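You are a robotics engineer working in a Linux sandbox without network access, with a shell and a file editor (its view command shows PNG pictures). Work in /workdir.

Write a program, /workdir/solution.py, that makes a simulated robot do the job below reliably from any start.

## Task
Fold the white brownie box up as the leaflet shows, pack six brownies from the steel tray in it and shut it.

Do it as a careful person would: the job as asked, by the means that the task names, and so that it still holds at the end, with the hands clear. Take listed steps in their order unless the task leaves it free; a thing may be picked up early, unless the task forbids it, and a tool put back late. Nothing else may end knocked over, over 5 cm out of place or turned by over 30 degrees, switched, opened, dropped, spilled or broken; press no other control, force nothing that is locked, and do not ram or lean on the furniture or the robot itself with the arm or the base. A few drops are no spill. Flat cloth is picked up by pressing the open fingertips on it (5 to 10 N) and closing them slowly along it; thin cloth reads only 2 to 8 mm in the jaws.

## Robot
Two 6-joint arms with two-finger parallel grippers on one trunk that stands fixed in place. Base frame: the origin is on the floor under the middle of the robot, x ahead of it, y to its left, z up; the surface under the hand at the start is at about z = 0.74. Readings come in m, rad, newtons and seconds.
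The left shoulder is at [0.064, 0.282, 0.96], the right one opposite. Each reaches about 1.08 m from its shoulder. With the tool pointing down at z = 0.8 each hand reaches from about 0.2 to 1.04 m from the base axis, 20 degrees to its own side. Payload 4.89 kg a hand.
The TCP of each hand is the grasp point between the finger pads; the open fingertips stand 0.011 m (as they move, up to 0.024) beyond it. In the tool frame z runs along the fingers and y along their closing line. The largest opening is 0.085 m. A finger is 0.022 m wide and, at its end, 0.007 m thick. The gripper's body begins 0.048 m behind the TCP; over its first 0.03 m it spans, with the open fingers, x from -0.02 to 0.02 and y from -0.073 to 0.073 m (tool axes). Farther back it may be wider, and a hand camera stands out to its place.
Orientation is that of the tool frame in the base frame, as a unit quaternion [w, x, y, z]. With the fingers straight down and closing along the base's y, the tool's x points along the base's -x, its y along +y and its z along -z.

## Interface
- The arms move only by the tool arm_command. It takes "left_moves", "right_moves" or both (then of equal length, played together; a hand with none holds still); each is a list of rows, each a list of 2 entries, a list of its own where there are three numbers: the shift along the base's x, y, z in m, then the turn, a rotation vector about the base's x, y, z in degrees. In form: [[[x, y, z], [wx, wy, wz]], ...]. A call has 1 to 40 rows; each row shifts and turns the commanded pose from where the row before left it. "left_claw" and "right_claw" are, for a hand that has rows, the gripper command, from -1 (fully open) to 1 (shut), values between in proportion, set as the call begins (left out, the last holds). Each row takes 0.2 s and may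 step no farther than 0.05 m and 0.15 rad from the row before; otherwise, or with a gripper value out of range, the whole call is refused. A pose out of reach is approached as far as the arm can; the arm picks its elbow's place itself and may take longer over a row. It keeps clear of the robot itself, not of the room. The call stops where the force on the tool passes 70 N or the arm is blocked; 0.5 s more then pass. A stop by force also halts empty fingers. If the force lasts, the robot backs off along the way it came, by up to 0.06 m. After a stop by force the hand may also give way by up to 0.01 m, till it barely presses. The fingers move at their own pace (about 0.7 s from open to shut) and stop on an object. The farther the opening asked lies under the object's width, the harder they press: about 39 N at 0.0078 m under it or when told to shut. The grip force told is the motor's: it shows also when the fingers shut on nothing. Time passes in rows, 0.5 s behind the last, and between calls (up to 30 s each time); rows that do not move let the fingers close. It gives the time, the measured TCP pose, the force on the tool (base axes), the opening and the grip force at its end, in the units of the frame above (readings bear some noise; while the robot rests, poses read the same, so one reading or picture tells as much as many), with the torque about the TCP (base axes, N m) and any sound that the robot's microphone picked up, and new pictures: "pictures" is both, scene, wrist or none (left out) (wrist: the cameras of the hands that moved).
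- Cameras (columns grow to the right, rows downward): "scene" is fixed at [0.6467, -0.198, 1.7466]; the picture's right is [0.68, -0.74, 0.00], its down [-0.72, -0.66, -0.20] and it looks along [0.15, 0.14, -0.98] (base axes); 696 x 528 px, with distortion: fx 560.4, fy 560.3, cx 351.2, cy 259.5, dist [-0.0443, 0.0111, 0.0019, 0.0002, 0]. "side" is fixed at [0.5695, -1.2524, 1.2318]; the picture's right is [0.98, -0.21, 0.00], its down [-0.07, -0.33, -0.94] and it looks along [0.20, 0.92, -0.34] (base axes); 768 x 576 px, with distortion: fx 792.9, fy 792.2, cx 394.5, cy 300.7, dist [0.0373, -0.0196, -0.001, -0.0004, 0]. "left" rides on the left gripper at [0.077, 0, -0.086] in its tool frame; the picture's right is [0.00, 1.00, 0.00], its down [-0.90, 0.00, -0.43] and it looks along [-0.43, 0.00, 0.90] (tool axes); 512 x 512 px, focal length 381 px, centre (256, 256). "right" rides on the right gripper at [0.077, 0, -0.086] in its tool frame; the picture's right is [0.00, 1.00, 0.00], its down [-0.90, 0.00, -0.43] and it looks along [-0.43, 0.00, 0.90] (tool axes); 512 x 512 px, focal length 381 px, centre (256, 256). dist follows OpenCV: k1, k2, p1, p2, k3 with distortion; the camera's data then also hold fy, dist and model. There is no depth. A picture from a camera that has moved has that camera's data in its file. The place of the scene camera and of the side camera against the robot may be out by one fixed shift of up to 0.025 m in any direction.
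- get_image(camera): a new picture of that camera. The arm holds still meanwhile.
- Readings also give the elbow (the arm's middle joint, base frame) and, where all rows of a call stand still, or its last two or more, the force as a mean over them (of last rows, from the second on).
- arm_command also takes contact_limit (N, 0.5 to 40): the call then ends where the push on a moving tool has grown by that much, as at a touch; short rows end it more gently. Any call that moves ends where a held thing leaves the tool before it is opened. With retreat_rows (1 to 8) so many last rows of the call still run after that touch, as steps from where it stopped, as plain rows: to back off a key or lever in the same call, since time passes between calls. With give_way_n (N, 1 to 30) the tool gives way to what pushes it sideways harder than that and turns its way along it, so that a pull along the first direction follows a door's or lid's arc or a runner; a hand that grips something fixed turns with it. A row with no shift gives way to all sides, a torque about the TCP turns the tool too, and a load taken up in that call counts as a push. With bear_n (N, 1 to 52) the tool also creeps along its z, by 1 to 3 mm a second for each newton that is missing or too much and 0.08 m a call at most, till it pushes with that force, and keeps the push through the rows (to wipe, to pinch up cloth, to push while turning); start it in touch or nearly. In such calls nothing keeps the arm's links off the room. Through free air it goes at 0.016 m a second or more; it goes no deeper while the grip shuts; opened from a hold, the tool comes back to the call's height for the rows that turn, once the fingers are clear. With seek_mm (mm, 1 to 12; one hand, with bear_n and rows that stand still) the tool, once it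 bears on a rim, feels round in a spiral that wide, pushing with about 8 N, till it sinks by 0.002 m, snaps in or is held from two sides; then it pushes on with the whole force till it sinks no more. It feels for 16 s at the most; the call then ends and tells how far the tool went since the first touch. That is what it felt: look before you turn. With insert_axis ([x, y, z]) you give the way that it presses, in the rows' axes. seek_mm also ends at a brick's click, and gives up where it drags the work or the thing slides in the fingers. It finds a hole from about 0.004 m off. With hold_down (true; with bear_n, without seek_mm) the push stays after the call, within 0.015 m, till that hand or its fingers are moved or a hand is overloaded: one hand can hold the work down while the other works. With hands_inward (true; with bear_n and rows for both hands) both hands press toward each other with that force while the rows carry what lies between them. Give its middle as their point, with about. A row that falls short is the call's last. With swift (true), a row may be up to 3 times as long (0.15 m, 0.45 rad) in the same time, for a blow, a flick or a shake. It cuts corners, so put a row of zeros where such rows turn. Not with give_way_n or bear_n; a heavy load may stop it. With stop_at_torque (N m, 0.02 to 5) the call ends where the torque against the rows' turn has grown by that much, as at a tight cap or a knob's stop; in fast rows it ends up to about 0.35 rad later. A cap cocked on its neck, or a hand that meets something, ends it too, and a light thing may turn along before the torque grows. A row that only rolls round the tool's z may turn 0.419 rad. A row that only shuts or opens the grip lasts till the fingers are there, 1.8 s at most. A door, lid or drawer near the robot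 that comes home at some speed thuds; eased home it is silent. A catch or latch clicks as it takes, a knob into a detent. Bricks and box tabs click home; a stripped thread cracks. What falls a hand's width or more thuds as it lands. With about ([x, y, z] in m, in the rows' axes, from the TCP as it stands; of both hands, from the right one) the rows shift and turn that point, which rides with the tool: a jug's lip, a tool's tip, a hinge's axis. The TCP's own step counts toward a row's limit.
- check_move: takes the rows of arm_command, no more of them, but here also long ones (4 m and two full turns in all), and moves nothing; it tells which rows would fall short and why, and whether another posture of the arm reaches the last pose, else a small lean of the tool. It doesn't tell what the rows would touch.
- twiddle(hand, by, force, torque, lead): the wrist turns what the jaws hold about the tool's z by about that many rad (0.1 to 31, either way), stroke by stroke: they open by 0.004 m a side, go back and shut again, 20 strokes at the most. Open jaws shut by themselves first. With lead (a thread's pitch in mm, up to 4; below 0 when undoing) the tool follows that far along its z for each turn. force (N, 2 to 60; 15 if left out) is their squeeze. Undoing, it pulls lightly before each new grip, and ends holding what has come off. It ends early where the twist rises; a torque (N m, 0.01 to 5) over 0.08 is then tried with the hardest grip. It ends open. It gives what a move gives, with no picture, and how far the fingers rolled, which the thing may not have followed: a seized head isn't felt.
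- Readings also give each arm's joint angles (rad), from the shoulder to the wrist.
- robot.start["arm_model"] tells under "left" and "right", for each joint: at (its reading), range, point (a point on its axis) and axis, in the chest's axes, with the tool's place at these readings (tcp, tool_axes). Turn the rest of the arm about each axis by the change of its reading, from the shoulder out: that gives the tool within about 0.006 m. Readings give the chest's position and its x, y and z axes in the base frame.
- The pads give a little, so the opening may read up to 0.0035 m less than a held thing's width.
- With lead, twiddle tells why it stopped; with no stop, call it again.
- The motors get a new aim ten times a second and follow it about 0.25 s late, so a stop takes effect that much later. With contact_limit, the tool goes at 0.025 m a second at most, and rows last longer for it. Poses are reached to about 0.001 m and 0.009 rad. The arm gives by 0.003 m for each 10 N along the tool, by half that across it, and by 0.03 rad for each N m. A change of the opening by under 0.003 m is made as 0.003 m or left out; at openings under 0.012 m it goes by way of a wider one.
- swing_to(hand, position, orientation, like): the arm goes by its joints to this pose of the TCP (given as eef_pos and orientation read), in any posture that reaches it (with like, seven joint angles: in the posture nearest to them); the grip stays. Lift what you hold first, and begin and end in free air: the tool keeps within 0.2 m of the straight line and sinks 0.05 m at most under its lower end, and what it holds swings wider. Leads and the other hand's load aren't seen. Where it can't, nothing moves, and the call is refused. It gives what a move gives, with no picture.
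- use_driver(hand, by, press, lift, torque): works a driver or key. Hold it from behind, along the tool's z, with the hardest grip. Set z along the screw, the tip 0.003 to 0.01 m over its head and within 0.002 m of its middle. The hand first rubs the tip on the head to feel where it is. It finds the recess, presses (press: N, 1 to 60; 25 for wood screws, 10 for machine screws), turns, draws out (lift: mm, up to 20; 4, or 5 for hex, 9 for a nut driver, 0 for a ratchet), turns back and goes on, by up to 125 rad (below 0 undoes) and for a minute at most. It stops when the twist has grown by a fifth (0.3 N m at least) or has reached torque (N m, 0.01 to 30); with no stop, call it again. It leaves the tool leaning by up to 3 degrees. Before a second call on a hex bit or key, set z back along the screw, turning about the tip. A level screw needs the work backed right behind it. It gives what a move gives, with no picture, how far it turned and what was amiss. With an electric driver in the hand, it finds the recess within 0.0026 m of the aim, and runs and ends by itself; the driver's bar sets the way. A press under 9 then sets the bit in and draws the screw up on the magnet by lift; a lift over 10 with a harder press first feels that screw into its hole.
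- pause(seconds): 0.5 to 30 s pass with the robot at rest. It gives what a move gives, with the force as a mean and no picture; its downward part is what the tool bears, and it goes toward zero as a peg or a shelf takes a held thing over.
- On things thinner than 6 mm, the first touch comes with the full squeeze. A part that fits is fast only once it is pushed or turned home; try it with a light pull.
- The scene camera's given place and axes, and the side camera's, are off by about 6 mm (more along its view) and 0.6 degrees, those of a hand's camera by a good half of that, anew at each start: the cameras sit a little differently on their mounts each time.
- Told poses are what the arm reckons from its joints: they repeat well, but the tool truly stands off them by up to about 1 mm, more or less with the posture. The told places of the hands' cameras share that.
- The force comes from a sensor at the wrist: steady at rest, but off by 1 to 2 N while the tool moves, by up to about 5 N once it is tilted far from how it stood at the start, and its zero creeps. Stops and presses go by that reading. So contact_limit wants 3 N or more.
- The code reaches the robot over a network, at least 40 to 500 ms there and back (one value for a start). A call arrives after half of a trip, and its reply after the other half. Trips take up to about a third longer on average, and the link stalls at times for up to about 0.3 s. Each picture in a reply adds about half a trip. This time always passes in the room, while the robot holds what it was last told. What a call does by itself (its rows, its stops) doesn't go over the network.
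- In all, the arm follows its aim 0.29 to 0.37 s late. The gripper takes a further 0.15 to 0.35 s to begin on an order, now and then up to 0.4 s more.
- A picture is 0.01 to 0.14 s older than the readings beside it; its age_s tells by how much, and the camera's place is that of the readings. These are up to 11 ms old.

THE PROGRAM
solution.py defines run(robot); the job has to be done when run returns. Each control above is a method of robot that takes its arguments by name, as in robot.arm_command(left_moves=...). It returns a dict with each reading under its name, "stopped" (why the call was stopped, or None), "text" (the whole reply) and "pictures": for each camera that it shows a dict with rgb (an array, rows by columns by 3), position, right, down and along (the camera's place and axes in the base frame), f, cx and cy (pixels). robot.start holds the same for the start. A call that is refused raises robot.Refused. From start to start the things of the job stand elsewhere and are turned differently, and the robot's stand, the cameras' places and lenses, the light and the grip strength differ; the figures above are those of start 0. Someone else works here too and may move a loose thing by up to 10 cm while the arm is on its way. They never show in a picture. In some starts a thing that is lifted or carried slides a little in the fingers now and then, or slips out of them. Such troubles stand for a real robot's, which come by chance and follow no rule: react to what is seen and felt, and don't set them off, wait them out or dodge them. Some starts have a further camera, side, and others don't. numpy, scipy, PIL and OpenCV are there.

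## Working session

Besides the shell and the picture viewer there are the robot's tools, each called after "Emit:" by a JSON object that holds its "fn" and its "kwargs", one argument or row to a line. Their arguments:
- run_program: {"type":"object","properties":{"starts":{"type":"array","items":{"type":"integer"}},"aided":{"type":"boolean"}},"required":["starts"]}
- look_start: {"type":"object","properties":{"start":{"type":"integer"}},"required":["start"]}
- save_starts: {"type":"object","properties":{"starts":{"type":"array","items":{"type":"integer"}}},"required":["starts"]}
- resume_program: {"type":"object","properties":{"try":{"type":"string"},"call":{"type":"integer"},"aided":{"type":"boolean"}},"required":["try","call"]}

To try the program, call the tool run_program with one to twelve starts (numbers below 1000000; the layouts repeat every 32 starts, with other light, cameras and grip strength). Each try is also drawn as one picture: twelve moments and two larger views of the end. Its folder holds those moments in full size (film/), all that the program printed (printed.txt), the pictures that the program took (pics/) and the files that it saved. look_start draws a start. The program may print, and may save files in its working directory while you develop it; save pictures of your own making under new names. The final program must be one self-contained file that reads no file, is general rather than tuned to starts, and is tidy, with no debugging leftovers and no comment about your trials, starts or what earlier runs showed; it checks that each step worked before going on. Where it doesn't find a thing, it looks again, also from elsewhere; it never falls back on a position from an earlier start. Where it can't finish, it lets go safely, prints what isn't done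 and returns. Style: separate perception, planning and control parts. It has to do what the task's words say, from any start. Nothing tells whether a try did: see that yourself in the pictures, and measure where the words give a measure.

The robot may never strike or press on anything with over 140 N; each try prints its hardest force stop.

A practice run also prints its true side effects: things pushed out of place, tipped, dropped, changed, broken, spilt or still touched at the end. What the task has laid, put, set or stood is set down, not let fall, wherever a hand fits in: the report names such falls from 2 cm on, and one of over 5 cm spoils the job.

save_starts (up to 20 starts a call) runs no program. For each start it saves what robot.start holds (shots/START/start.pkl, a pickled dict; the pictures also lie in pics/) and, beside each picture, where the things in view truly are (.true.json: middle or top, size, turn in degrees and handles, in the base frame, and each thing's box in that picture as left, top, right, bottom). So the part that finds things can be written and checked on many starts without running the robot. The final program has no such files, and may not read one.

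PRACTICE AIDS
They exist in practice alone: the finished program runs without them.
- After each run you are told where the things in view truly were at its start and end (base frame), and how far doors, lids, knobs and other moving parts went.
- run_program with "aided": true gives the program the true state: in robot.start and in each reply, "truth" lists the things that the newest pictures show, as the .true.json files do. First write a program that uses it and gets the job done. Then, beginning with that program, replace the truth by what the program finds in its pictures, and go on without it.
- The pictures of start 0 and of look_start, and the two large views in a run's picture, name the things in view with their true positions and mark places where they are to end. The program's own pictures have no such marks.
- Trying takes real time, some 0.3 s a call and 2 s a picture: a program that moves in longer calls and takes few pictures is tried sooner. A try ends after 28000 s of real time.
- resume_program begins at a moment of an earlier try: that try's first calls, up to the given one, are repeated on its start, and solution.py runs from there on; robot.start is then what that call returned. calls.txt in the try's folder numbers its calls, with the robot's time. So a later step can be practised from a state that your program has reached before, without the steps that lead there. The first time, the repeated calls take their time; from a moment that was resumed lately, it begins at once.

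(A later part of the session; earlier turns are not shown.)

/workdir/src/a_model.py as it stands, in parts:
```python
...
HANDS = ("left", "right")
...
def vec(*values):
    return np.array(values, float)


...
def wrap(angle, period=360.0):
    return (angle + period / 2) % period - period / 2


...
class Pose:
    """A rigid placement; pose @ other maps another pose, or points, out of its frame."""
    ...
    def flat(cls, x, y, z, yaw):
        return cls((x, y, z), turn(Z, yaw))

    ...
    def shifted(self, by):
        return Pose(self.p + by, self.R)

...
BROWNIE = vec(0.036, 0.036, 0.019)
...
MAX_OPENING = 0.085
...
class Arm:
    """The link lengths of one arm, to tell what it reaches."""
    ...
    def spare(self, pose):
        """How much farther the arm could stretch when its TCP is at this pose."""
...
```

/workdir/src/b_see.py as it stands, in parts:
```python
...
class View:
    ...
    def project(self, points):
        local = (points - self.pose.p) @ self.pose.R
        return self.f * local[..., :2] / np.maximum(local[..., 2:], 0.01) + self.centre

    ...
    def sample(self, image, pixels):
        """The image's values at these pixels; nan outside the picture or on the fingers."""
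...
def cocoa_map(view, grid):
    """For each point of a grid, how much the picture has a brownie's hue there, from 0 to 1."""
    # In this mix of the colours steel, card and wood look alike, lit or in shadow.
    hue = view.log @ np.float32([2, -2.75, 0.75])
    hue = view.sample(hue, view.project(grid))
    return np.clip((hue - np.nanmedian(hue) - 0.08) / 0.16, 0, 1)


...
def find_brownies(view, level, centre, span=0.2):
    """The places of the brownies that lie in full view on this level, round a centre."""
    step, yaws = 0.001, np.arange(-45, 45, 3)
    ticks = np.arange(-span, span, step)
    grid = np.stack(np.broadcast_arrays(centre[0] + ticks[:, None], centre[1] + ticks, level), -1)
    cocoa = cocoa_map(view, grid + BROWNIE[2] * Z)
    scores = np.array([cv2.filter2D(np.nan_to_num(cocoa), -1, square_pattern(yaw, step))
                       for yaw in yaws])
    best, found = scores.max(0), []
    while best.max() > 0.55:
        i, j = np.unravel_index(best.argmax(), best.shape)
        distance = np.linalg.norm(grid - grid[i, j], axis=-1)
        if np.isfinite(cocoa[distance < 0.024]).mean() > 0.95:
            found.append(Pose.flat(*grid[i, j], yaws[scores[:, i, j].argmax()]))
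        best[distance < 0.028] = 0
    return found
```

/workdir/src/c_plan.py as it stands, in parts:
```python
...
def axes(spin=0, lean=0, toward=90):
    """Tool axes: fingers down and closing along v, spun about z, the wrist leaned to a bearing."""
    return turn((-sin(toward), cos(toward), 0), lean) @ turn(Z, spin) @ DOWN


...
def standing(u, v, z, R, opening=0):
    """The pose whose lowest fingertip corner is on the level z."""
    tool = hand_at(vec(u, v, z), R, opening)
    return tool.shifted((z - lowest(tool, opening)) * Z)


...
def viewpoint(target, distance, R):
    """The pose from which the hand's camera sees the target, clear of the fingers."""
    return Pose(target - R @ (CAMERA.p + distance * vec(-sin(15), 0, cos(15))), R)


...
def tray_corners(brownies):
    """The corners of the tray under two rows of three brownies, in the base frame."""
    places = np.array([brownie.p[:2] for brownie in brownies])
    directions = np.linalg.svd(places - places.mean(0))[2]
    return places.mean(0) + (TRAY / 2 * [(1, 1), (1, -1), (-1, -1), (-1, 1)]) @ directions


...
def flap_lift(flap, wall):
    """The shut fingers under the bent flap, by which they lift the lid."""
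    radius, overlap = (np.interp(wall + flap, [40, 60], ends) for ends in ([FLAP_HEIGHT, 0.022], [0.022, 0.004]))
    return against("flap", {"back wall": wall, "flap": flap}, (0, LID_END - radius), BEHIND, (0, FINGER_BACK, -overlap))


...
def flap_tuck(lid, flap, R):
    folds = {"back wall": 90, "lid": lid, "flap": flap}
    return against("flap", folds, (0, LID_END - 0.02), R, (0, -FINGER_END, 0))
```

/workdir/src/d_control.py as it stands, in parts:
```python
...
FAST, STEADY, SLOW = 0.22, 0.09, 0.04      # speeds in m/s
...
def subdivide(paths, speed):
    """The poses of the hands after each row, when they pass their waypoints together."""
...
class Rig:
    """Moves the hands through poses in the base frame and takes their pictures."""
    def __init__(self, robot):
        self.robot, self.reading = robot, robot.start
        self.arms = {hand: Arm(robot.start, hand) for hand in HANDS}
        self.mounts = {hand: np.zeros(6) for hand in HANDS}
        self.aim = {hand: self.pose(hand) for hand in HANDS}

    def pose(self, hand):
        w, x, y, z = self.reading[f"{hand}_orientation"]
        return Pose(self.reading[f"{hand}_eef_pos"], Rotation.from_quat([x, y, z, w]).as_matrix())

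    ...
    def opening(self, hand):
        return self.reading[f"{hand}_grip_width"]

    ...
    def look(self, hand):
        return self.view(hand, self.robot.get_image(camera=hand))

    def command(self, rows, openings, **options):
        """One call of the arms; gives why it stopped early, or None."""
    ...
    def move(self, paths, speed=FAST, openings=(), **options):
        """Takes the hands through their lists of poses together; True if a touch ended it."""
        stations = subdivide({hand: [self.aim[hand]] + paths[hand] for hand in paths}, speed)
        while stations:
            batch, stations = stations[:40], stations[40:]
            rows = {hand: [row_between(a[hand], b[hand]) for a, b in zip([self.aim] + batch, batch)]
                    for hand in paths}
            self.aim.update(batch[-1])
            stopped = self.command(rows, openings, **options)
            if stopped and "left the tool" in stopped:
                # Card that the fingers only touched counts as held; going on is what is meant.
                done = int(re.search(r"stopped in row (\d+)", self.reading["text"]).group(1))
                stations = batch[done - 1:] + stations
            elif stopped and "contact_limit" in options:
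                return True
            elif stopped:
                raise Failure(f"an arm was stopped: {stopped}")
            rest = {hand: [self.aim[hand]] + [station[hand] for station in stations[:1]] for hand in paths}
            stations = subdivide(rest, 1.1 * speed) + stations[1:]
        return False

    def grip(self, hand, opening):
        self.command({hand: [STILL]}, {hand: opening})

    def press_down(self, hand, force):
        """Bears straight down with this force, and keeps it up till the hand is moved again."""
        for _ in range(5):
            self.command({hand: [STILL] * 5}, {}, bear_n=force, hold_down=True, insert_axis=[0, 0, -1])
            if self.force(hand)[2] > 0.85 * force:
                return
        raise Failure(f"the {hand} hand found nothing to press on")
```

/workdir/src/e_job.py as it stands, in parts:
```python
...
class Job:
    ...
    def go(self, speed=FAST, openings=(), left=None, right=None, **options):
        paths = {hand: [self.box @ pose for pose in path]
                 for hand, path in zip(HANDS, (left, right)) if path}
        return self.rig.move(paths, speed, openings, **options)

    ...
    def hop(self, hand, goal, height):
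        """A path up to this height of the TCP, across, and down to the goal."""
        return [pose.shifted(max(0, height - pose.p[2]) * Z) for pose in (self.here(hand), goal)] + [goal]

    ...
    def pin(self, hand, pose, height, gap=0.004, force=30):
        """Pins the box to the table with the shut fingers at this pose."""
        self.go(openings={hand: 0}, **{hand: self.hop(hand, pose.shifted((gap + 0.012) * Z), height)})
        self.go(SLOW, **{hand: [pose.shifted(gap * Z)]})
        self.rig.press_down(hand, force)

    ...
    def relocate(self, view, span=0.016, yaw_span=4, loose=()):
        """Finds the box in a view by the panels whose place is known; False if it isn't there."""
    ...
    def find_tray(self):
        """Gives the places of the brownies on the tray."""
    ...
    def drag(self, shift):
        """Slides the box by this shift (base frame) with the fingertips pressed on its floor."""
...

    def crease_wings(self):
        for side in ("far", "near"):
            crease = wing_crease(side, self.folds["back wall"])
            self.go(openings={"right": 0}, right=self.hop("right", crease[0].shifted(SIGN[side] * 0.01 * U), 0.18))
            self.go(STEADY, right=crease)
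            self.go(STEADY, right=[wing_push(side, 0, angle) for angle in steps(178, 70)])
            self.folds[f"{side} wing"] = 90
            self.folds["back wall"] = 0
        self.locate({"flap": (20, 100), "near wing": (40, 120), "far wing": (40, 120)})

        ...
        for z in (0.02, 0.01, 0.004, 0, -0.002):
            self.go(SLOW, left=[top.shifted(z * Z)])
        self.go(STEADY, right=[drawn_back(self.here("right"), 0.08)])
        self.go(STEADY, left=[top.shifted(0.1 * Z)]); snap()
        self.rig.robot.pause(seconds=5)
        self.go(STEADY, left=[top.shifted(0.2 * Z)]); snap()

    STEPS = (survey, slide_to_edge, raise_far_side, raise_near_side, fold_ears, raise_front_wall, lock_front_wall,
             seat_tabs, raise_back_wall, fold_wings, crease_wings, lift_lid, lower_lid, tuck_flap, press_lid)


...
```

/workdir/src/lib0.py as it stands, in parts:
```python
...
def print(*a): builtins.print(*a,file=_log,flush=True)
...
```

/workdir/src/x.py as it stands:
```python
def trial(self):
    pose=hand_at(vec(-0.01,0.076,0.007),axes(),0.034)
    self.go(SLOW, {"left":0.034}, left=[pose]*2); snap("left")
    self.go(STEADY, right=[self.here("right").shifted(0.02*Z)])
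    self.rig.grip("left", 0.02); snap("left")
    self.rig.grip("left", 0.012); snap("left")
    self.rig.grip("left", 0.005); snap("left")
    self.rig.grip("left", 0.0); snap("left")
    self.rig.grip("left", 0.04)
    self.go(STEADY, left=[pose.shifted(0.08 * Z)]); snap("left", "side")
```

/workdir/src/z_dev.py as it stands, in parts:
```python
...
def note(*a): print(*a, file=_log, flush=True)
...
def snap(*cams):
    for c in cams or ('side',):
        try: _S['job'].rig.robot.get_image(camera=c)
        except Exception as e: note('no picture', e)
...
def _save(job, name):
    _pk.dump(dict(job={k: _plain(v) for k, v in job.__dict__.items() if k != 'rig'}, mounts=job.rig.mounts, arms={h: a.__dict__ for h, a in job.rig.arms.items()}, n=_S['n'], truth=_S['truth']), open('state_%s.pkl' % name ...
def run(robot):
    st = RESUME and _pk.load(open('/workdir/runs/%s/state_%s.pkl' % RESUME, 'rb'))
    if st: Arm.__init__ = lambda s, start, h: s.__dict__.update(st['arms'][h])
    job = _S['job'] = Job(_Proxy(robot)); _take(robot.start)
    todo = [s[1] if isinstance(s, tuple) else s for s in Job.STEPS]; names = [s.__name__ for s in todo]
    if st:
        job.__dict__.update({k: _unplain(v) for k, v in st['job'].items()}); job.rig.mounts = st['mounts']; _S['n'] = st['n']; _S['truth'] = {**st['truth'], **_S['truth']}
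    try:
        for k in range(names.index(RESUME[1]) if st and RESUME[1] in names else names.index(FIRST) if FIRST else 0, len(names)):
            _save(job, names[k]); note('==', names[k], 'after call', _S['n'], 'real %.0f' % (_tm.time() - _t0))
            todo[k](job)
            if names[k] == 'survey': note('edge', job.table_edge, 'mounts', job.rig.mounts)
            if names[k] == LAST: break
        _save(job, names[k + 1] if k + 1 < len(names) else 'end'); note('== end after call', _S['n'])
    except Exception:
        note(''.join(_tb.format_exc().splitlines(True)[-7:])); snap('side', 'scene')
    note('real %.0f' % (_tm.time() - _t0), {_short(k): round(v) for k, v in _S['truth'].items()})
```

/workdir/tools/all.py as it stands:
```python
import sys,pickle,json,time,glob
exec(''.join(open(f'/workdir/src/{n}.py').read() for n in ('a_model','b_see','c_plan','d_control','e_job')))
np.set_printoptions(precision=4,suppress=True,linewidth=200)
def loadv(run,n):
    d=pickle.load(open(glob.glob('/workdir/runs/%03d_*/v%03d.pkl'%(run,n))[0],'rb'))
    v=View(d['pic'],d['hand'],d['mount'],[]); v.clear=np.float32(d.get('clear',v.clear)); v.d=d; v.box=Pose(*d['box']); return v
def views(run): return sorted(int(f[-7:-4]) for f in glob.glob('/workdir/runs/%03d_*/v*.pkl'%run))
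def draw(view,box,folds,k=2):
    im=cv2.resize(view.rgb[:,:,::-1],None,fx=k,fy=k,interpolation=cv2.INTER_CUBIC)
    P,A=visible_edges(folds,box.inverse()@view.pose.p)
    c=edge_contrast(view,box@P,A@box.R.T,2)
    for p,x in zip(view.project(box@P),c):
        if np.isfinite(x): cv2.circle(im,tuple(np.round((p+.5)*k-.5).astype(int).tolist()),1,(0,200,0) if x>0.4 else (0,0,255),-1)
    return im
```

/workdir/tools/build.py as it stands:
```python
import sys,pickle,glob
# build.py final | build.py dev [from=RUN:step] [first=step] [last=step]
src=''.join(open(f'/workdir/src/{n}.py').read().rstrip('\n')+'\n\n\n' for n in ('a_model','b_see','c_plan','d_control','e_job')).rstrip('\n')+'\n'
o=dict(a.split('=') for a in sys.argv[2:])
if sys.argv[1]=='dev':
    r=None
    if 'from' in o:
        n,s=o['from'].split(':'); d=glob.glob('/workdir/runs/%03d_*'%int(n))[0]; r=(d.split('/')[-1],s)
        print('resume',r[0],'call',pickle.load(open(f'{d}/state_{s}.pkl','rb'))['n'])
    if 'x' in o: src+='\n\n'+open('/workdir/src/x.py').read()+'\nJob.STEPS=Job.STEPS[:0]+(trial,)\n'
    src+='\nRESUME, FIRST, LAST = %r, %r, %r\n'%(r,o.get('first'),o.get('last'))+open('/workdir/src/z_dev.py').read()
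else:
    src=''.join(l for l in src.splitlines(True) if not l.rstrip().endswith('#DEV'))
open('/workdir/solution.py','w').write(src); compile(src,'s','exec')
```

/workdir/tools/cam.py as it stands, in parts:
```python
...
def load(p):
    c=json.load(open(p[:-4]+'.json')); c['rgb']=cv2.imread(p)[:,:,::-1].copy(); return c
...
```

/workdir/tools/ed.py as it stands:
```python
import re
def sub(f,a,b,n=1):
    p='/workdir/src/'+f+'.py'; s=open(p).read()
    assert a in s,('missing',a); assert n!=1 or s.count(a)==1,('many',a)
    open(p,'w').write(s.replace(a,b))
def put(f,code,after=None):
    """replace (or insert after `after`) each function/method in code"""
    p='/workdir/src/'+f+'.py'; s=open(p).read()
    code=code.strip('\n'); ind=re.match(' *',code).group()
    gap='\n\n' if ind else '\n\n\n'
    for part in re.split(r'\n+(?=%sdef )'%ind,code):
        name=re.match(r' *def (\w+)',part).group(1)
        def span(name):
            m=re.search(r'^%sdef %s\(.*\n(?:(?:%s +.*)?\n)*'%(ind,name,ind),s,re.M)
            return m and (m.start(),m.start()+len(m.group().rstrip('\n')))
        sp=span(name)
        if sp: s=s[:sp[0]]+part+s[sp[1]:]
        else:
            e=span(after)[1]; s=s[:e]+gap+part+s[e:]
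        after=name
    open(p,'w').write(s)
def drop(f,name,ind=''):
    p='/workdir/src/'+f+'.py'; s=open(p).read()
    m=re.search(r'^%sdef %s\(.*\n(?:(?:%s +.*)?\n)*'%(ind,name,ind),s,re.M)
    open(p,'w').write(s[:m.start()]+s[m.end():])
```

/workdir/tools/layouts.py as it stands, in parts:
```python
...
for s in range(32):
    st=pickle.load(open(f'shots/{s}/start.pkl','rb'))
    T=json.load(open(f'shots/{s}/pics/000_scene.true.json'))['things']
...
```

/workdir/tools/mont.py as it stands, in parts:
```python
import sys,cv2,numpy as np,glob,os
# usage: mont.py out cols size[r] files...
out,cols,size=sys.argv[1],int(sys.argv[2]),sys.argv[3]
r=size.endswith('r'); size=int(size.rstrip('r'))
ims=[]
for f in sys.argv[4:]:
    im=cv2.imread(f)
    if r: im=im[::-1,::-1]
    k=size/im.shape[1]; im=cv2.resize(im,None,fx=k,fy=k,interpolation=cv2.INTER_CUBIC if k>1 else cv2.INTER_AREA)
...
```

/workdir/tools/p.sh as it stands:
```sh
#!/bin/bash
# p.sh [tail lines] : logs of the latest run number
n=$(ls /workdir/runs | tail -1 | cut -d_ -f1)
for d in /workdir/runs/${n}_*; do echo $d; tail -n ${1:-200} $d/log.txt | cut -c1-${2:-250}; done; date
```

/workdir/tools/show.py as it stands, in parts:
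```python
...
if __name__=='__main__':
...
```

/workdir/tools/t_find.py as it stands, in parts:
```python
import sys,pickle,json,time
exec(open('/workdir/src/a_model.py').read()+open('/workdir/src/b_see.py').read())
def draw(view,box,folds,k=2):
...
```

```bash
cd /workdir && cat > /tmp/r.py <<'EOF'
exec(open('/workdir/tools/all.py').read())
L=pickle.load(open('tools/layouts.pkl','rb'))
for l in L:
    A={}
    for h in HANDS: A[h]=Arm.__new__(Arm); A[h].__dict__.update(l['arms'][h])
    br=[Pose.flat(x,y,.744,a) for x,y,a in l['br']]; tr=tray_corners(br)
    box=Pose.flat(l['edge']+0.1,tr[:,1].min()-0.15,.74,0)
    def need(p,yaw,spin,tow):
        for lean in range(0,46,5):
            t=standing(*p,Pose.flat(0,0,0,yaw).R@axes(spin,lean,tow),.036)
            if min(A['left'].spare(t),A['left'].spare(t.shifted(.08*Z)))>0.012: return lean
        return 99
    print(l['s'],round(l['edge'],2),box.p[:2].round(2),'pick',max(need(b.p,wrap(b.yaw,90),0,180) for b in br),max(need(b.p,wrap(b.yaw,90),180,180) for b in br),
      'place',[need(box@vec(u,v,.005),0,0,180) for u in (-.045,0,.045) for v in (.03,-.035)], [need(box@vec(u,v,.005),0,90,90) for u in (.033,) for v in (-.045,)],
      'tuck %.3f'%A['left'].spare(box@flap_tuck(62,40,axes(0,45,90))), 'right %.3f'%min(A['right'].spare(box@flap_lift(55,a)) for a in (0,50,100)))
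EOF
python3 /tmp/r.py
```

```text
0 0.6 [ 0.7  -0.07] pick 0 0 place [0, 0, 0, 0, 0, 0] [0] tuck 0.246 right 0.240
1 0.64 [0.74 0.01] pick 0 0 place [0, 0, 0, 0, 0, 0] [0] tuck 0.225 right 0.181
2 0.64 [ 0.74 -0.07] pick 10 10 place [0, 0, 0, 0, 0, 0] [0] tuck 0.210 right 0.203
3 0.68 [ 0.78 -0.02] pick 10 10 place [0, 0, 0, 0, 0, 5] [0] tuck 0.178 right 0.153
4 0.64 [ 0.74 -0.14] pick 0 0 place [0, 0, 0, 0, 0, 10] [10] tuck 0.188 right 0.203
5 0.59 [ 0.69 -0.07] pick 0 0 place [0, 0, 0, 0, 0, 0] [0] tuck 0.256 right 0.246
6 0.59 [0.69 0.01] pick 0 0 place [0, 0, 0, 0, 0, 0] [0] tuck 0.276 right 0.228
7 0.59 [ 0.69 -0.01] pick 0 0 place [0, 0, 0, 0, 0, 0] [0] tuck 0.269 right 0.235
8 0.6 [ 0.7  -0.21] pick 0 0 place [0, 0, 0, 10, 5, 15] [15] tuck 0.189 right 0.207
9 0.59 [ 0.69 -0.13] pick 0 0 place [0, 0, 0, 0, 0, 0] [0] tuck 0.236 right 0.248
10 0.59 [ 0.69 -0.12] pick 0 0 place [0, 0, 0, 0, 0, 0] [0] tuck 0.237 right 0.247
11 0.64 [ 0.74 -0.08] pick 0 0 place [0, 0, 0, 0, 0, 5] [0] tuck 0.201 right 0.200
12 0.59 [ 0.69 -0.06] pick 0 0 place [0, 0, 0, 0, 0, 0] [0] tuck 0.258 right 0.244
13 0.64 [0.74 0.02] pick 0 0 place [0, 0, 0, 0, 0, 0] [0] tuck 0.226 right 0.177
14 0.59 [ 0.69 -0.01] pick 0 0 place [0, 0, 0, 0, 0, 0] [0] tuck 0.271 right 0.234
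15 0.6 [ 0.7  -0.13] pick 0 0 place [0, 0, 0, 0, 0, 0] [0] tuck 0.230 right 0.242
16 0.6 [ 0.7  -0.08] pick 5 5 place [0, 0, 0, 0, 0, 0] [0] tuck 0.249 right 0.244
17 0.64 [ 0.74 -0.07] pick 0 0 place [0, 0, 0, 0, 0, 0] [0] tuck 0.211 right 0.203
18 0.63 [0.73 0.04] pick 0 0 place [0, 0, 0, 0, 0, 0] [0] tuck 0.238 right 0.184
19 0.59 [ 0.69 -0.07] pick 0 0 place [0, 0, 0, 0, 0, 0] [0] tuck 0.262 right 0.251
20 0.59 [ 0.69 -0.01] pick 0 0 place [0, 0, 0, 0, 0, 0] [0] tuck 0.273 right 0.236
21 0.59 [ 0.69 -0.17] pick 5 5 place [0, 0, 0, 0, 0, 10] [10] tuck 0.213 right 0.231
22 0.59 [ 0.69 -0.08] pick 0 0 place [0, 0, 0, 0, 0, 0] [0] tuck 0.253 right 0.246
23 0.6 [ 0.7  -0.06] pick 0 0 place [0, 0, 0, 0, 0, 0] [0] tuck 0.253 right 0.242
24 0.64 [ 0.74 -0.13] pick 10 10 place [0, 0, 0, 0, 0, 10] [10] tuck 0.189 right 0.202
25 0.59 [ 0.69 -0.17] pick 0 0 place [0, 0, 0, 0, 0, 10] [10] tuck 0.213 right 0.230
26 0.59 [0.69 0.01] pick 0 0 place [0, 0, 0, 0, 0, 0] [0] tuck 0.273 right 0.229
27 0.59 [ 0.69 -0.09] pick 0 0 place [0, 0, 0, 0, 0, 0] [0] tuck 0.249 right 0.251
28 0.59 [0.69 0.04] pick 0 0 place [0, 0, 0, 0, 0, 0] [0] tuck 0.283 right 0.225
29 0.64 [ 0.74 -0.12] pick 0 0 place [0, 0, 0, 0, 0, 10] [10] tuck 0.192 right 0.204
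30 0.64 [ 0.74 -0.12] pick 15 15 place [0, 0, 0, 0, 0, 10] [10] tuck 0.193 right 0.204
31 0.65 [ 0.75 -0.13] pick 5 5 place [0, 0, 0, 0, 0, 10] [15] tuck 0.182 right 0.195
```

```bash
cd /workdir && cat > /tmp/e.py <<'EOF'
exec(open('/workdir/tools/ed.py').read())
sub('d_control','''        self.aim = {hand: self.pose(hand) for hand in HANDS}
''','''        self.aim = {hand: self.pose(hand) for hand in HANDS}
        self.pressing = set()
''')
sub('d_control','''        stations = subdivide({hand: [self.aim[hand]] + paths[hand] for hand in paths}, speed)
''','''        for hand in self.pressing & set(paths):
            self.ease_off(hand)
        stations = subdivide({hand: [self.aim[hand]] + paths[hand] for hand in paths}, speed)
''')
sub('d_control','''till the hand is moved again."""
''','''till the hand is moved again."""
        self.pressing.add(hand)
''')
put('d_control','''
    def ease_off(self, hand):
        """Lifts a pressing hand free; till then its aim lies under the surface."""
        self.pressing.remove(hand)
        self.command({hand: [[[0, 0, 0.01], [0, 0, 0]]] * 3}, {})
''',after='press_down')
put('e_job','''
    def slide_to_tray(self):
        goal = vec(self.table_edge + 0.1, self.tray[:, 1].min() - 0.155, self.box.p[2])
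        self.go(left=self.hop("left", Pose(vec(0, 0.36, 0.22), axes()), 0.12))
        self.drag(goal - self.box.p)
''',after='crease_wings')
sub('e_job','crease_wings, lift_lid','crease_wings, slide_to_tray, lift_lid')
open('/workdir/src/x.py','w').write('''
def trial(self):
    rig = self.rig
    self.folds.update({"flap": 55, "near wing": 90, "far wing": 90})
    rig.pressing.add("left")
    self.slide_to_tray()
    self.go(openings={"left": MAX_OPENING}, right=[viewpoint(vec(0, -0.08, 0), 0.44, axes(0, 28, -90))], left=[viewpoint(vec(0, 0, 0), 0.33, axes())])
    self.relocate(rig.look("right"))
    known = self.box
    view = rig.look("left"); self.relocate(view)
    rig.mounts["left"][:3] += (known.p - self.box.p) @ view.told.R
    self.box = known
    note(rig.mounts)
    found = self.find_tray()
    def err(f):
        d = [1000 * (f.p[:2] - b["centre"][:2]) for b in _S["brownies"]]
        return np.round(min(d, key=np.linalg.norm), 1)
    note([err(f) for f in found])
    found.sort(key=lambda f: f.p[1])
    for f, ws in zip(found[:2], ((0.038, 0.037, 0.036, 0.035), (0.034, 0.033))):
        grasp = f @ standing(0, 0, 0.004, axes(), 0.036)
        rig.move({"left": [grasp.shifted(0.07 * Z)]}, openings={"left": MAX_OPENING})
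        again = find_brownies(rig.look("left"), f.p[2], f.p, 0.1)
        note([err(f) for f in again])
        rig.grip("left", 0.048)
        rig.move({"left": [grasp]}, STEADY)
        for w in ws:
            rig.grip("left", 0.048)
            rig.grip("left", w); note(w, rig.reading["left_grasp_force"], rig.opening("left"))
            rig.move({"left": [grasp.shifted(0.012 * Z)]}, SLOW); snap("left"); note(rig.reading["left_grasp_force"], rig.opening("left"), rig.robot.pause(seconds=0.5)["left_wrist_force"], max(b["centre"][2] for b in _S["brownies"]))
            rig.move({"left": [grasp]}, SLOW)
        rig.grip("left", 0.048)
        rig.move({"left": [grasp.shifted(0.07 * Z)]})
''')
sub('z_dev',"mounts=job.rig.mounts,","mounts=job.rig.mounts, pressing=job.rig.pressing,")
sub('z_dev',"job.rig.mounts = st['mounts'];","job.rig.mounts = st['mounts']; job.rig.pressing = st.get('pressing', set());")
EOF
python3 /tmp/e.py && python3 tools/build.py dev from=34:lift_lid x=1
```

```text
resume 034_start19 call 169
```

Emit:
{"fn": "resume_program", "kwargs": {
  "try": "034_start19",
  "call": 169,
  "aided": true
}}

```text
start 19: the program ran to its end; ended at 408 s after 64 calls; force stops 0; side effects: none; picture: runs/035_start19/film.png
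truly, at the start (base frame, m): white brownie box middle [0.846, -0.151, 0.741], turned 146.0 degrees; brownie middle [0.712, 0.121, 0.753], turned -87.0 degrees; white brownie box inside top [0.845, -0.152, 0.743], turned 146.0 degrees; brownie middle [0.709, 0.181, 0.753], turned -90.0 degrees; brownie middle [0.844, 0.188, 0.753], turned -87.0 degrees; brownie middle [0.776, 0.185, 0.753], turned -84.0 degrees; brownie middle [0.78, 0.125, 0.753], turned -90.0 degrees; brownie middle [0.848, 0.128, 0.753], turned -84.0 degrees; white brownie box right lid wing middle [0.629, -0.288, 0.741], turned to 0.0 degrees (shut 90.0, open 0.0); white brownie box right back ear middle [0.687, -0.185, 0.741], turned to 0.0 degrees (shut 90.0, open 0.0); white brownie box lid middle [0.717, -0.342, 0.741], turned to 0.0 degrees (shut 90.0, open 0.0); white brownie box lid flap middle [0.656, -0.432, 0.741], turned to 0.0 degrees (shut 90.0, open 0.0); steel tray middle [0.778, 0.155, 0.745], turned -87.0 degrees; white brownie box back wall middle [0.78, -0.249, 0.741], turned to -0.0 degrees (shut 90.0, open 0.0); white brownie box right side middle [0.752, -0.087, 0.741], turned to 0.0 degrees (shut 90.0, open 0.0); white brownie box left lid wing middle [0.8, -0.403, 0.741], turned to 0.0 degrees (shut 90.0, open 0.0)
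truly, at the end (base frame, m): white brownie box middle [0.697, -0.067, 0.741], turned -178.0 degrees; brownie middle [0.712, 0.125, 0.753], turned -87.0 degrees; white brownie box inside top [0.698, -0.068, 0.743], turned -178.0 degrees; brownie middle [0.708, 0.182, 0.753], turned -89.0 degrees; brownie middle [0.844, 0.188, 0.753], turned -87.0 degrees; brownie middle [0.776, 0.185, 0.753], turned -84.0 degrees; brownie middle [0.779, 0.129, 0.753], turned -90.0 degrees; brownie middle [0.848, 0.128, 0.753], turned -84.0 degrees; steel tray middle [0.778, 0.155, 0.745], turned -87.0 degrees; white brownie box wall top middle [0.694, 0.022, 0.794], turned to 94.7 degrees (shut 90.0, open 0.0); white brownie box front wall middle [0.694, 0.025, 0.768], turned to 89.5 degrees (shut 90.0, open 0.0); white brownie box inner wall middle [0.694, 0.018, 0.768], turned to 84.5 degrees (shut 90.0, open 0.0); white brownie box right front ear middle [0.636, 0.019, 0.768], turned to 89.6 degrees (shut 90.0, open 0.0); white brownie box left side middle [0.784, -0.063, 0.768], turned to 89.8 degrees (shut 90.0, open 0.0); white brownie box right side middle [0.611, -0.07, 0.768], turned to 89.8 degrees (shut 90.0, open 0.0); white brownie box right lid wing middle [0.625, -0.304, 0.766], turned to 90.0 degrees (shut 90.0, open 0.0)
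truly, parts that move: white brownie box right lid wing turns from 90 (shut) to 0 (open) degrees: 0 at the start, 0 to 172 on the way, 90 at the end; white brownie box right back ear turns from 90 (shut) to 0 (open) degrees: 0 at the start, 0 to 84.7 on the way, 83.8 at the end; white brownie box lid turns from 90 (shut) to 0 (open) degrees: 0 at the start, -0.8 to 2 on the way, -0.8 at the end; white brownie box lid flap turns from 90 (shut) to 0 (open) degrees: 0 at the start, -1.5 to 56.5 on the way, 54.2 at the end; white brownie box back wall turns from 90 (shut) to 0 (open) degrees: -0 at the start, -0 to 29.7 on the way, 2.2 at the end; white brownie box right side turns from 90 (shut) to 0 (open) degrees: 0 at the start, 0 to 89.8 on the way, 89.8 at the end; white brownie box left lid wing turns from 90 (shut) to 0 (open) degrees: 0 at the start, 0 to 172 on the way, 90.3 at the end; white brownie box left side turns from 90 (shut) to 0 (open) degrees: 89.7 at the start, 89.7 to 89.8 on the way, 89.8 at the end
```

```bash
cd /workdir && tools/p.sh 90 200 | grep -v "^#.*trial" ; python3 tools/mont.py a 4 400r $(ls runs/035*/pics/*_right.png | tail -1) $(ls runs/035*/pics/*_left.png | tail -10 | sed -n '1,4p;7,9p')
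```

```text
/workdir/runs/035_start19
== trial after call 169 real 141
#170 334s slide_to_tray L(14 -22 30.7) F(0 -2 -1) w0.0 B(-2 2 0 y0 t0) nlw=90 nbe=84 lf=55 ns=90 flw=90 fbe=84 fs=90 fw=90 nfe=90 wt=95 iw=84 ffe=90
#171 338s slide_to_tray L(-0 361 220.5) F(0 -0 -0) w0.0
#172 342s drag R(9 -65 43.1) F(-0 0 1) w0.0
#173 343s drag R(10 -65 28.9) F(-0 1 1) w0.0
#174 344s drag R(10 -65 26.6) F(-4 -0 12) w0.0
#175 346s drag R(76 48 26.7) F(-4 -4 12) w0.0 B(53 100 0 y1 t0) bw=2
#176 347s locate R(18 -51 88.6) F(-1 1 0) w0.0 B(-3 -1 0 y1 t0)
#177 349s locate R(-26 -79 301.1) F(-0 1 0) w85.2
   match 0.71 [ 0.6978 -0.067 ] 2.5 err [ 0.8 -0. ]
   match 0.71 [ 0.6978 -0.067 ] 2.5 err [ 0.8 -0. ]
   match 0.79 [ 0.6972 -0.0666] 2.7 err [0.2 0.4]
   match 0.79 [ 0.6972 -0.0666] 2.7 err [0.2 0.4]
   match 0.53 [ 0.6979 -0.0653] 2.6 err [0.9 1.7]
   match 0.37 [ 0.7005 -0.0577] 2.3 err [3.5 9.3]
{'left': array([-0.0012, -0.0006, -0.0003,  0.    ,  0.    ,  0.    ]), 'right': array([ 0.0014, -0.0011,  0.005 ,  0.0501,  0.1058, -0.1097])}
#182 356s find_tray L(-27 330 281.2) F(0 0 0) w85.2 B(0 0 0 y-1 t0)
#184 359s find_tray L(74 241 284.5) F(-0 0 0) w85.2
[array([-0.3,  4.2]), array([-0.3,  3.2]), array([-0.3,  3.2]), array([-1.3,  3.2]), array([-0.3,  4.2]), array([-1.3,  4.2])]
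[array([-1.3,  2.2]), array([-2.3,  2.2]), array([-0.3,  1.2])]
0.038 0.1 0.0384
0.0 0.0384 [-0.3, 0.3, -0.2] 0.753
0.037 0.1 0.0372
0.0 0.0372 [0.3, 0.1, -0.1] 0.753
0.036 0.1 0.0364
0.1 0.0364 [0.1, 0.3, 0.2] 0.753
0.035 1.5 0.0356
1.2 0.0356 [0.0, 0.1, -0.5] 0.765
[array([-2.3,  3.2]), array([-1.3,  2.2]), array([-1.3,  2.2]), array([-0.3,  2.2]), array([-0.3,  2.2])]
0.034 0.1 0.0345
0.6 0.0345 [-0.1, 0.4, 0.0] 0.766
0.033 1.8 0.0324
1.9 0.0324 [0.2, 0.3, -0.1] 0.766
== end after call 233
real 218 {'nlw': 90, 'nbe': 84, 'lid': -1, 'lf': 54, 'bw': 2, 'ns': 90, 'flw': 90, 'fbe': 84, 'fs': 90, 'fw': 90, 'nfe': 90, 'wt': 95, 'iw': 84, 'ffe': 90}
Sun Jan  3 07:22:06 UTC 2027
```

View /workdir/view/a.png

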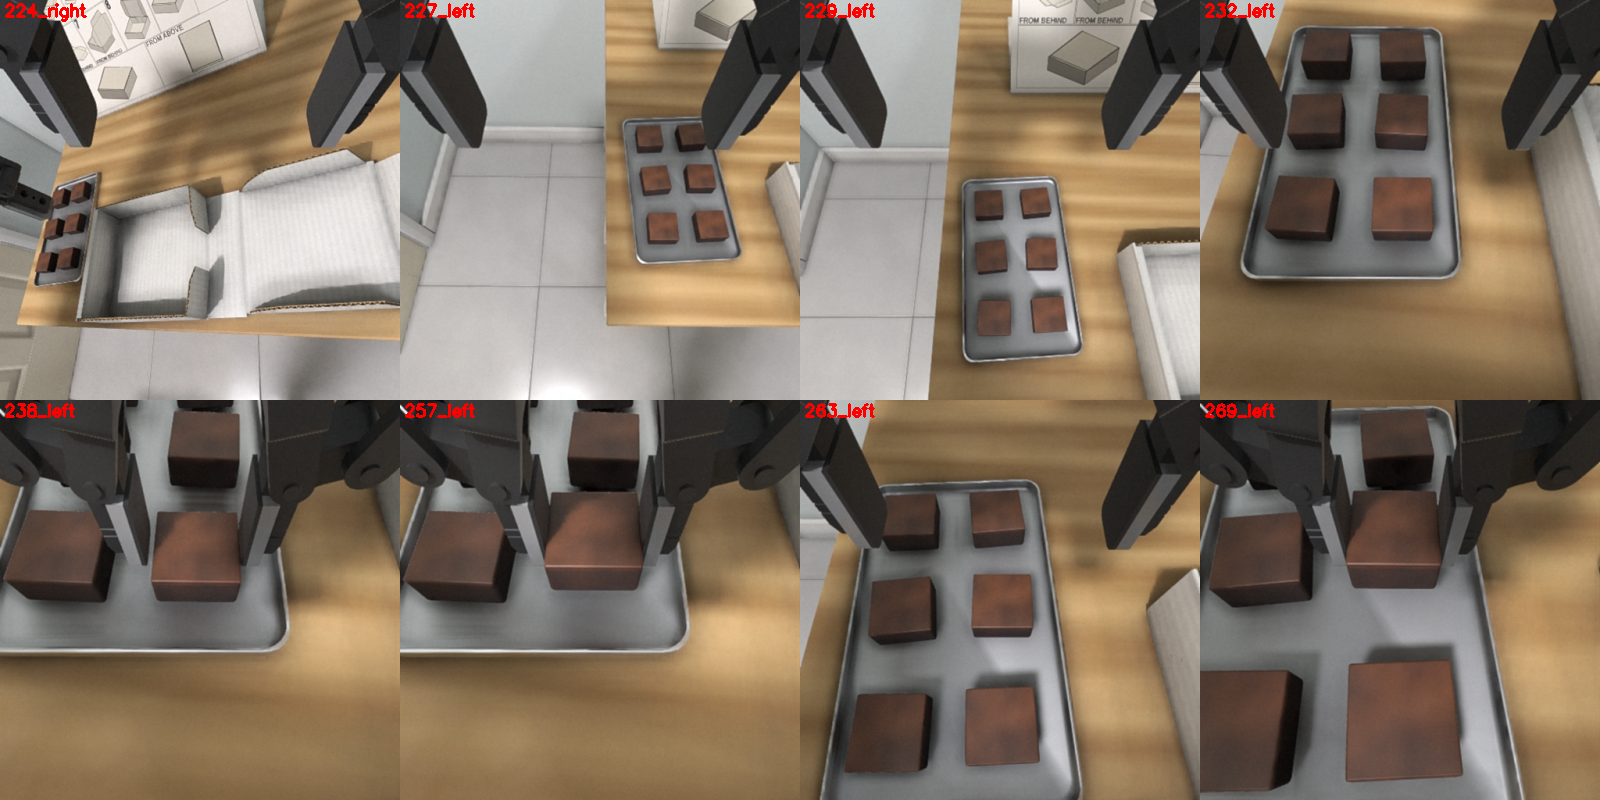

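```bash
cd /workdir && python3 - <<'EOF'
import json
for s in (0,1,2,3,19):
    T=json.load(open(f'shots/{s}/pics/000_scene.true.json'))['things']
    print(s,[(t['size']) for t in T if t['name']=='brownie'])
print([t for t in T if t['name']=='brownie'][0])
EOF
grep "trial" runs/035*/log.txt | tail -32 | cut -c1-110; python3 tools/show.py 35 500 180e 181e; ls runs/035*/*.pkl
```

```text
0 [[0.036, 0.036, 0.019], [0.036, 0.036, 0.019], [0.036, 0.036, 0.019], [0.036, 0.036, 0.019], [0.036, 0.036, 0.019], [0.036, 0.036, 0.019]]
1 [[0.036, 0.036, 0.019], [0.036, 0.036, 0.019], [0.036, 0.036, 0.019], [0.036, 0.036, 0.019], [0.036, 0.036, 0.019], [0.036, 0.036, 0.019]]
2 [[0.036, 0.036, 0.019], [0.036, 0.036, 0.019], [0.036, 0.036, 0.019], [0.036, 0.036, 0.019], [0.036, 0.036, 0.019], [0.036, 0.036, 0.019]]
3 [[0.036, 0.036, 0.019], [0.036, 0.036, 0.019], [0.036, 0.036, 0.019], [0.036, 0.036, 0.019], [0.036, 0.036, 0.019], [0.036, 0.036, 0.019]]
19 [[0.036, 0.036, 0.019], [0.036, 0.036, 0.019], [0.036, 0.036, 0.019], [0.036, 0.036, 0.019], [0.036, 0.036, 0.019], [0.036, 0.036, 0.019]]
{'name': 'brownie', 'centre': [0.712, 0.121, 0.753], 'size': [0.036, 0.036, 0.019], 'yaw': -87.0, 'tilt': 0, 'foot_top_z': [0.744, 0.763], 'box': [283, 186, 307, 210]}
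#189 364s trial L(24 191 30.9) F(0 0 1) w48.4
#190 365s trial L(24 191 31.1) F(0 0 1) w48.4
#191 366s trial L(24 191 31.1) F(0 0 1) w38.4
#192 367s trial L(24 191 42.7) F(-0 0 -0) w38.4
#195 369s trial L(23 190 31.2) F(1 0 0) w38.4
#196 371s trial L(23 191 31.3) F(0 0 0) w48.4
#197 372s trial L(23 191 31.3) F(0 0 0) w37.2
#198 373s trial L(23 191 42.5) F(0 0 -0) w37.2
#201 375s trial L(23 191 31.2) F(0 0 1) w37.2
#202 376s trial L(24 191 31.2) F(0 0 1) w48.4
#203 377s trial L(24 191 31.2) F(0 0 0) w36.4
#204 378s trial L(23 191 42.8) F(0 0 0) w36.4
#207 381s trial L(24 191 31.2) F(-0 0 1) w36.4
#208 382s trial L(24 191 31.1) F(0 0 0) w48.4
#209 383s trial L(24 191 31.2) F(0 0 1) w35.6 g2
#210 384s trial L(24 191 42.6) F(-0 0 -0) w35.6 g1
#213 386s trial L(24 191 31.4) F(0 0 -0) w35.6 g1
#214 388s trial L(24 191 31.4) F(0 0 0) w48.4
#215 389s trial L(23 191 101.1) F(0 0 -0) w48.8
#216 390s trial L(90 191 100.6) F(0 0 0) w85.2
#218 392s trial L(90 191 100.7) F(0 0 0) w48.4
#219 393s trial L(91 191 30.9) F(0 -0 0) w48.4
#220 394s trial L(91 191 31.1) F(0 0 1) w48.4
#221 396s trial L(91 191 30.5) F(0 0 0) w34.5 stopped in row 1 (left hand): the held thing left the tool
#222 397s trial L(90 191 43.0) F(-0 0 -0) w34.5
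#225 399s trial L(91 190 30.9) F(0 0 0) w34.5
#226 401s trial L(91 190 30.8) F(0 0 0) w48.4
#227 402s trial L(91 190 31.0) F(0 0 1) w32.4 g2
#228 403s trial L(91 190 42.6) F(0 0 -0) w32.4 g2
#231 405s trial L(91 191 31.8) F(0 -0 0) w32.4 g3
#232 406s trial L(91 191 31.9) F(0 -0 0) w48.4
#233 408s trial L(90 191 100.3) F(-0 0 0) w48.4
runs/035_start19/state_end.pkl
runs/035_start19/state_trial.pkl
runs/035_start19/v178.pkl
runs/035_start19/v180.pkl
runs/035_start19/v181.pkl
runs/035_start19/v183.pkl
runs/035_start19/v185.pkl
runs/035_start19/v187.pkl
runs/035_start19/v217.pkl
```

View /workdir/view/a.png

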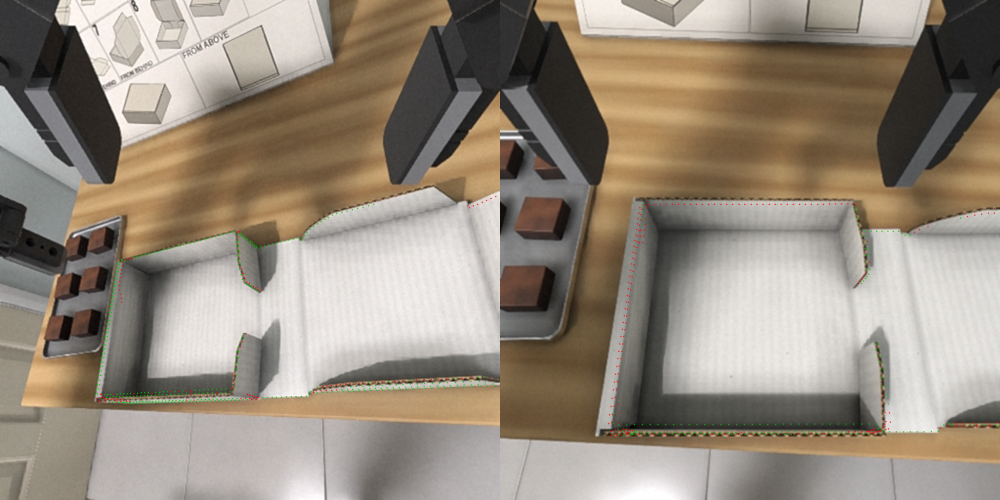

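```bash
cd /workdir && cat > /tmp/e.py <<'EOF'
exec(open('/workdir/tools/ed.py').read())
sub('b_see','''    cocoa = cocoa_map(view, grid + BROWNIE[2] * Z)
''','''    # Only over a brownie's footprint does its hue show both at its foot and at its top.
    cocoa = np.minimum(*(cocoa_map(view, grid + height * Z) for height in (0.005, BROWNIE[2])))
''')
EOF
python3 /tmp/e.py; cat > tools/t_brownie.py <<'EOF'
exec(open('/workdir/tools/all.py').read())
exec(open('/workdir/src/b_see.py').read().replace('            found.append(Pose','            print(round(float(best.max()),2),end=" "); found.append(Pose').replace('    return found','    print("|",round(float(best.max()),2),end=" | "); return found'))
def rep(s,v,B):
    br=np.array([t['centre'] for t in B])
    vis=sum(np.isfinite(v.sample(v.blue,v.project(Pose.flat(*t['centre'][:2],0.744,t['yaw'])@(BROWNIE*[(x,y,1) for x in (-.5,0,.5) for y in (-.5,0,.5)])))).mean()>0.85 for t in B)
    F=find_brownies(v,0.744,br.mean(0),0.25)
    k=[np.linalg.norm(br[:,:2]-f.p[:2],axis=1).argmin() for f in F]
    d=np.array([f.p[:2]-br[i,:2] for f,i in zip(F,k)]).reshape(-1,2)*1000
    print(s,vis,len(F),np.round(d.mean(0)) if len(F) else '',np.round(d.std(0),1) if len(F) else '',[round(wrap(f.yaw-B[i]['yaw'],90)) for f,i in zip(F,k)])
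if len(sys.argv)>1:
    for n in sys.argv[2:]:
        v=loadv(int(sys.argv[1]),int(n)); rep(n,v,v.d['brownies'])
else:
  for s in range(32):
    st=pickle.load(open(f'shots/{s}/start.pkl','rb'))
    T=json.load(open(f'shots/{s}/pics/000_scene.true.json'))['things']
    class R: start=st
    rep(s,Rig(R).view('left',st),[t for t in T if t['name']=='brownie'])
EOF
python3 tools/t_brownie.py; python3 tools/t_brownie.py 35 180 181 183 185 187 217
```

```text
0.93 0.93 | 0.48 | 0 2 2 [-0. -2.] [0.  0.5] [0, 0]
| 0.48 | 1 0 0   []
0.86 0.81 | 0.31 | 2 3 2 [3. 0.] [0.  0.5] [-2, -2]
| 0.36 | 3 0 0   []
0.89 0.86 0.86 | 0.4 | 4 3 3 [-8.  5.] [1.6 0.5] [1, 1, 1]
0.95 0.94 0.94 0.92 | 0.22 | 5 5 4 [3. 2.] [0.4 0. ] [-2, 1, -2, -2]
| 0.28 | 6 1 0   []
| 0.53 | 7 0 0   []
0.91 0.89 0.82 0.82 | 0.37 | 8 4 4 [5. 4.] [0.5 0.4] [-2, -2, 1, -2]
0.92 0.81 | 0.16 | 9 2 2 [-3.  5.] [2. 1.] [-2, 1]
0.88 0.85 0.84 | 0.25 | 10 3 3 [-4.  5.] [0.9 0. ] [0, -3, 0]
0.92 0.9 | 0.34 | 11 2 2 [1. 1.] [0. 0.] [1, 1]
0.88 0.86 0.84 0.84 0.83 0.82 | 0.23 | 12 6 6 [5. 2.] [1.1 0.7] [1, -2, 1, 1, 1, 1]
| 0.16 | 13 0 0   []
0.92 0.88 0.87 | 0.47 | 14 3 3 [3. 2.] [0.9 0.5] [-2, 1, 1]
0.95 0.94 0.92 | 0.43 | 15 2 3 [-2.  2.] [0.5 0.5] [-1, -1, 2]
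| 0.46 | 16 0 0   []
| 0.24 | 17 0 0   []
0.88 0.84 0.83 | 0.25 | 18 3 3 [-6.  4.] [0.8 0. ] [-1, -1, -1]
0.83 | 0.17 | 19 1 1 [5. 4.] [0. 0.] [0]
0.92 0.88 0.86 0.83 | 0.4 | 20 3 4 [1. 8.] [1.3 0.7] [-1, -1, -1, -1]
0.9 0.89 0.8 0.78 0.77 0.77 | 0.17 | 21 6 6 [4. 1.] [0.7 0.7] [-1, -1, -1, -1, -1, -4]
0.88 0.87 0.82 0.81 0.79 0.77 | 0.2 | 22 6 6 [-3.  5.] [0.5 0.7] [0, 0, -3, 0, 0, 0]
0.92 0.85 0.84 0.83 | 0.24 | 23 4 4 [-3.  1.] [1.4 0.7] [0, 3, 0, 0]
0.85 0.85 0.82 0.8 | 0.2 | 24 3 4 [-3.  8.] [0.4 0.4] [-1, -1, -1, -1]
| 0.22 | 25 1 0   []
0.93 0.92 | 0.54 | 26 2 2 [ 4. -1.] [0.5 0. ] [-1, -1]
0.86 0.81 0.8 | 0.46 | 27 3 3 [-3.  3.] [1.2 0. ] [-1, 2, -4]
0.83 0.82 0.78 | 0.54 | 28 3 3 [4. 5.] [0.9 0.5] [-1, -1, 2]
0.87 0.82 | 0.42 | 29 1 2 [3. 6.] [0.5 0.5] [-2, -2]
0.88 0.88 0.88 0.85 0.84 0.84 | 0.15 | 30 5 6 [2. 7.] [0.7 0. ] [1, 1, 1, -2, 1, -2]
| 0.28 | 31 0 0   []
0.75 0.74 0.71 0.67 | 0.38 | 180 4 4 [-1. -3.] [0.9 0.5] [3, 0, 0, -3]
| 0.01 | 181 1 0   []
0.93 0.93 0.92 0.91 | 0.54 | 183 4 4 [1. 2.] [1.  0.4] [0, 0, 0, 0]
0.93 0.93 0.93 0.91 0.9 0.88 | 0.09 | 185 6 6 [1. 4.] [0.7 0.4] [0, -3, 0, 0, 0, 0]
0.92 0.8 0.77 | 0.55 | 187 5 3 [-0.  2.] [0.9 0.9] [0, 3, 0]
0.95 0.89 0.82 0.79 0.79 | 0.27 | 217 5 5 [-0.  3.] [1.  0.7] [0, 0, -1, 0, 0]
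```

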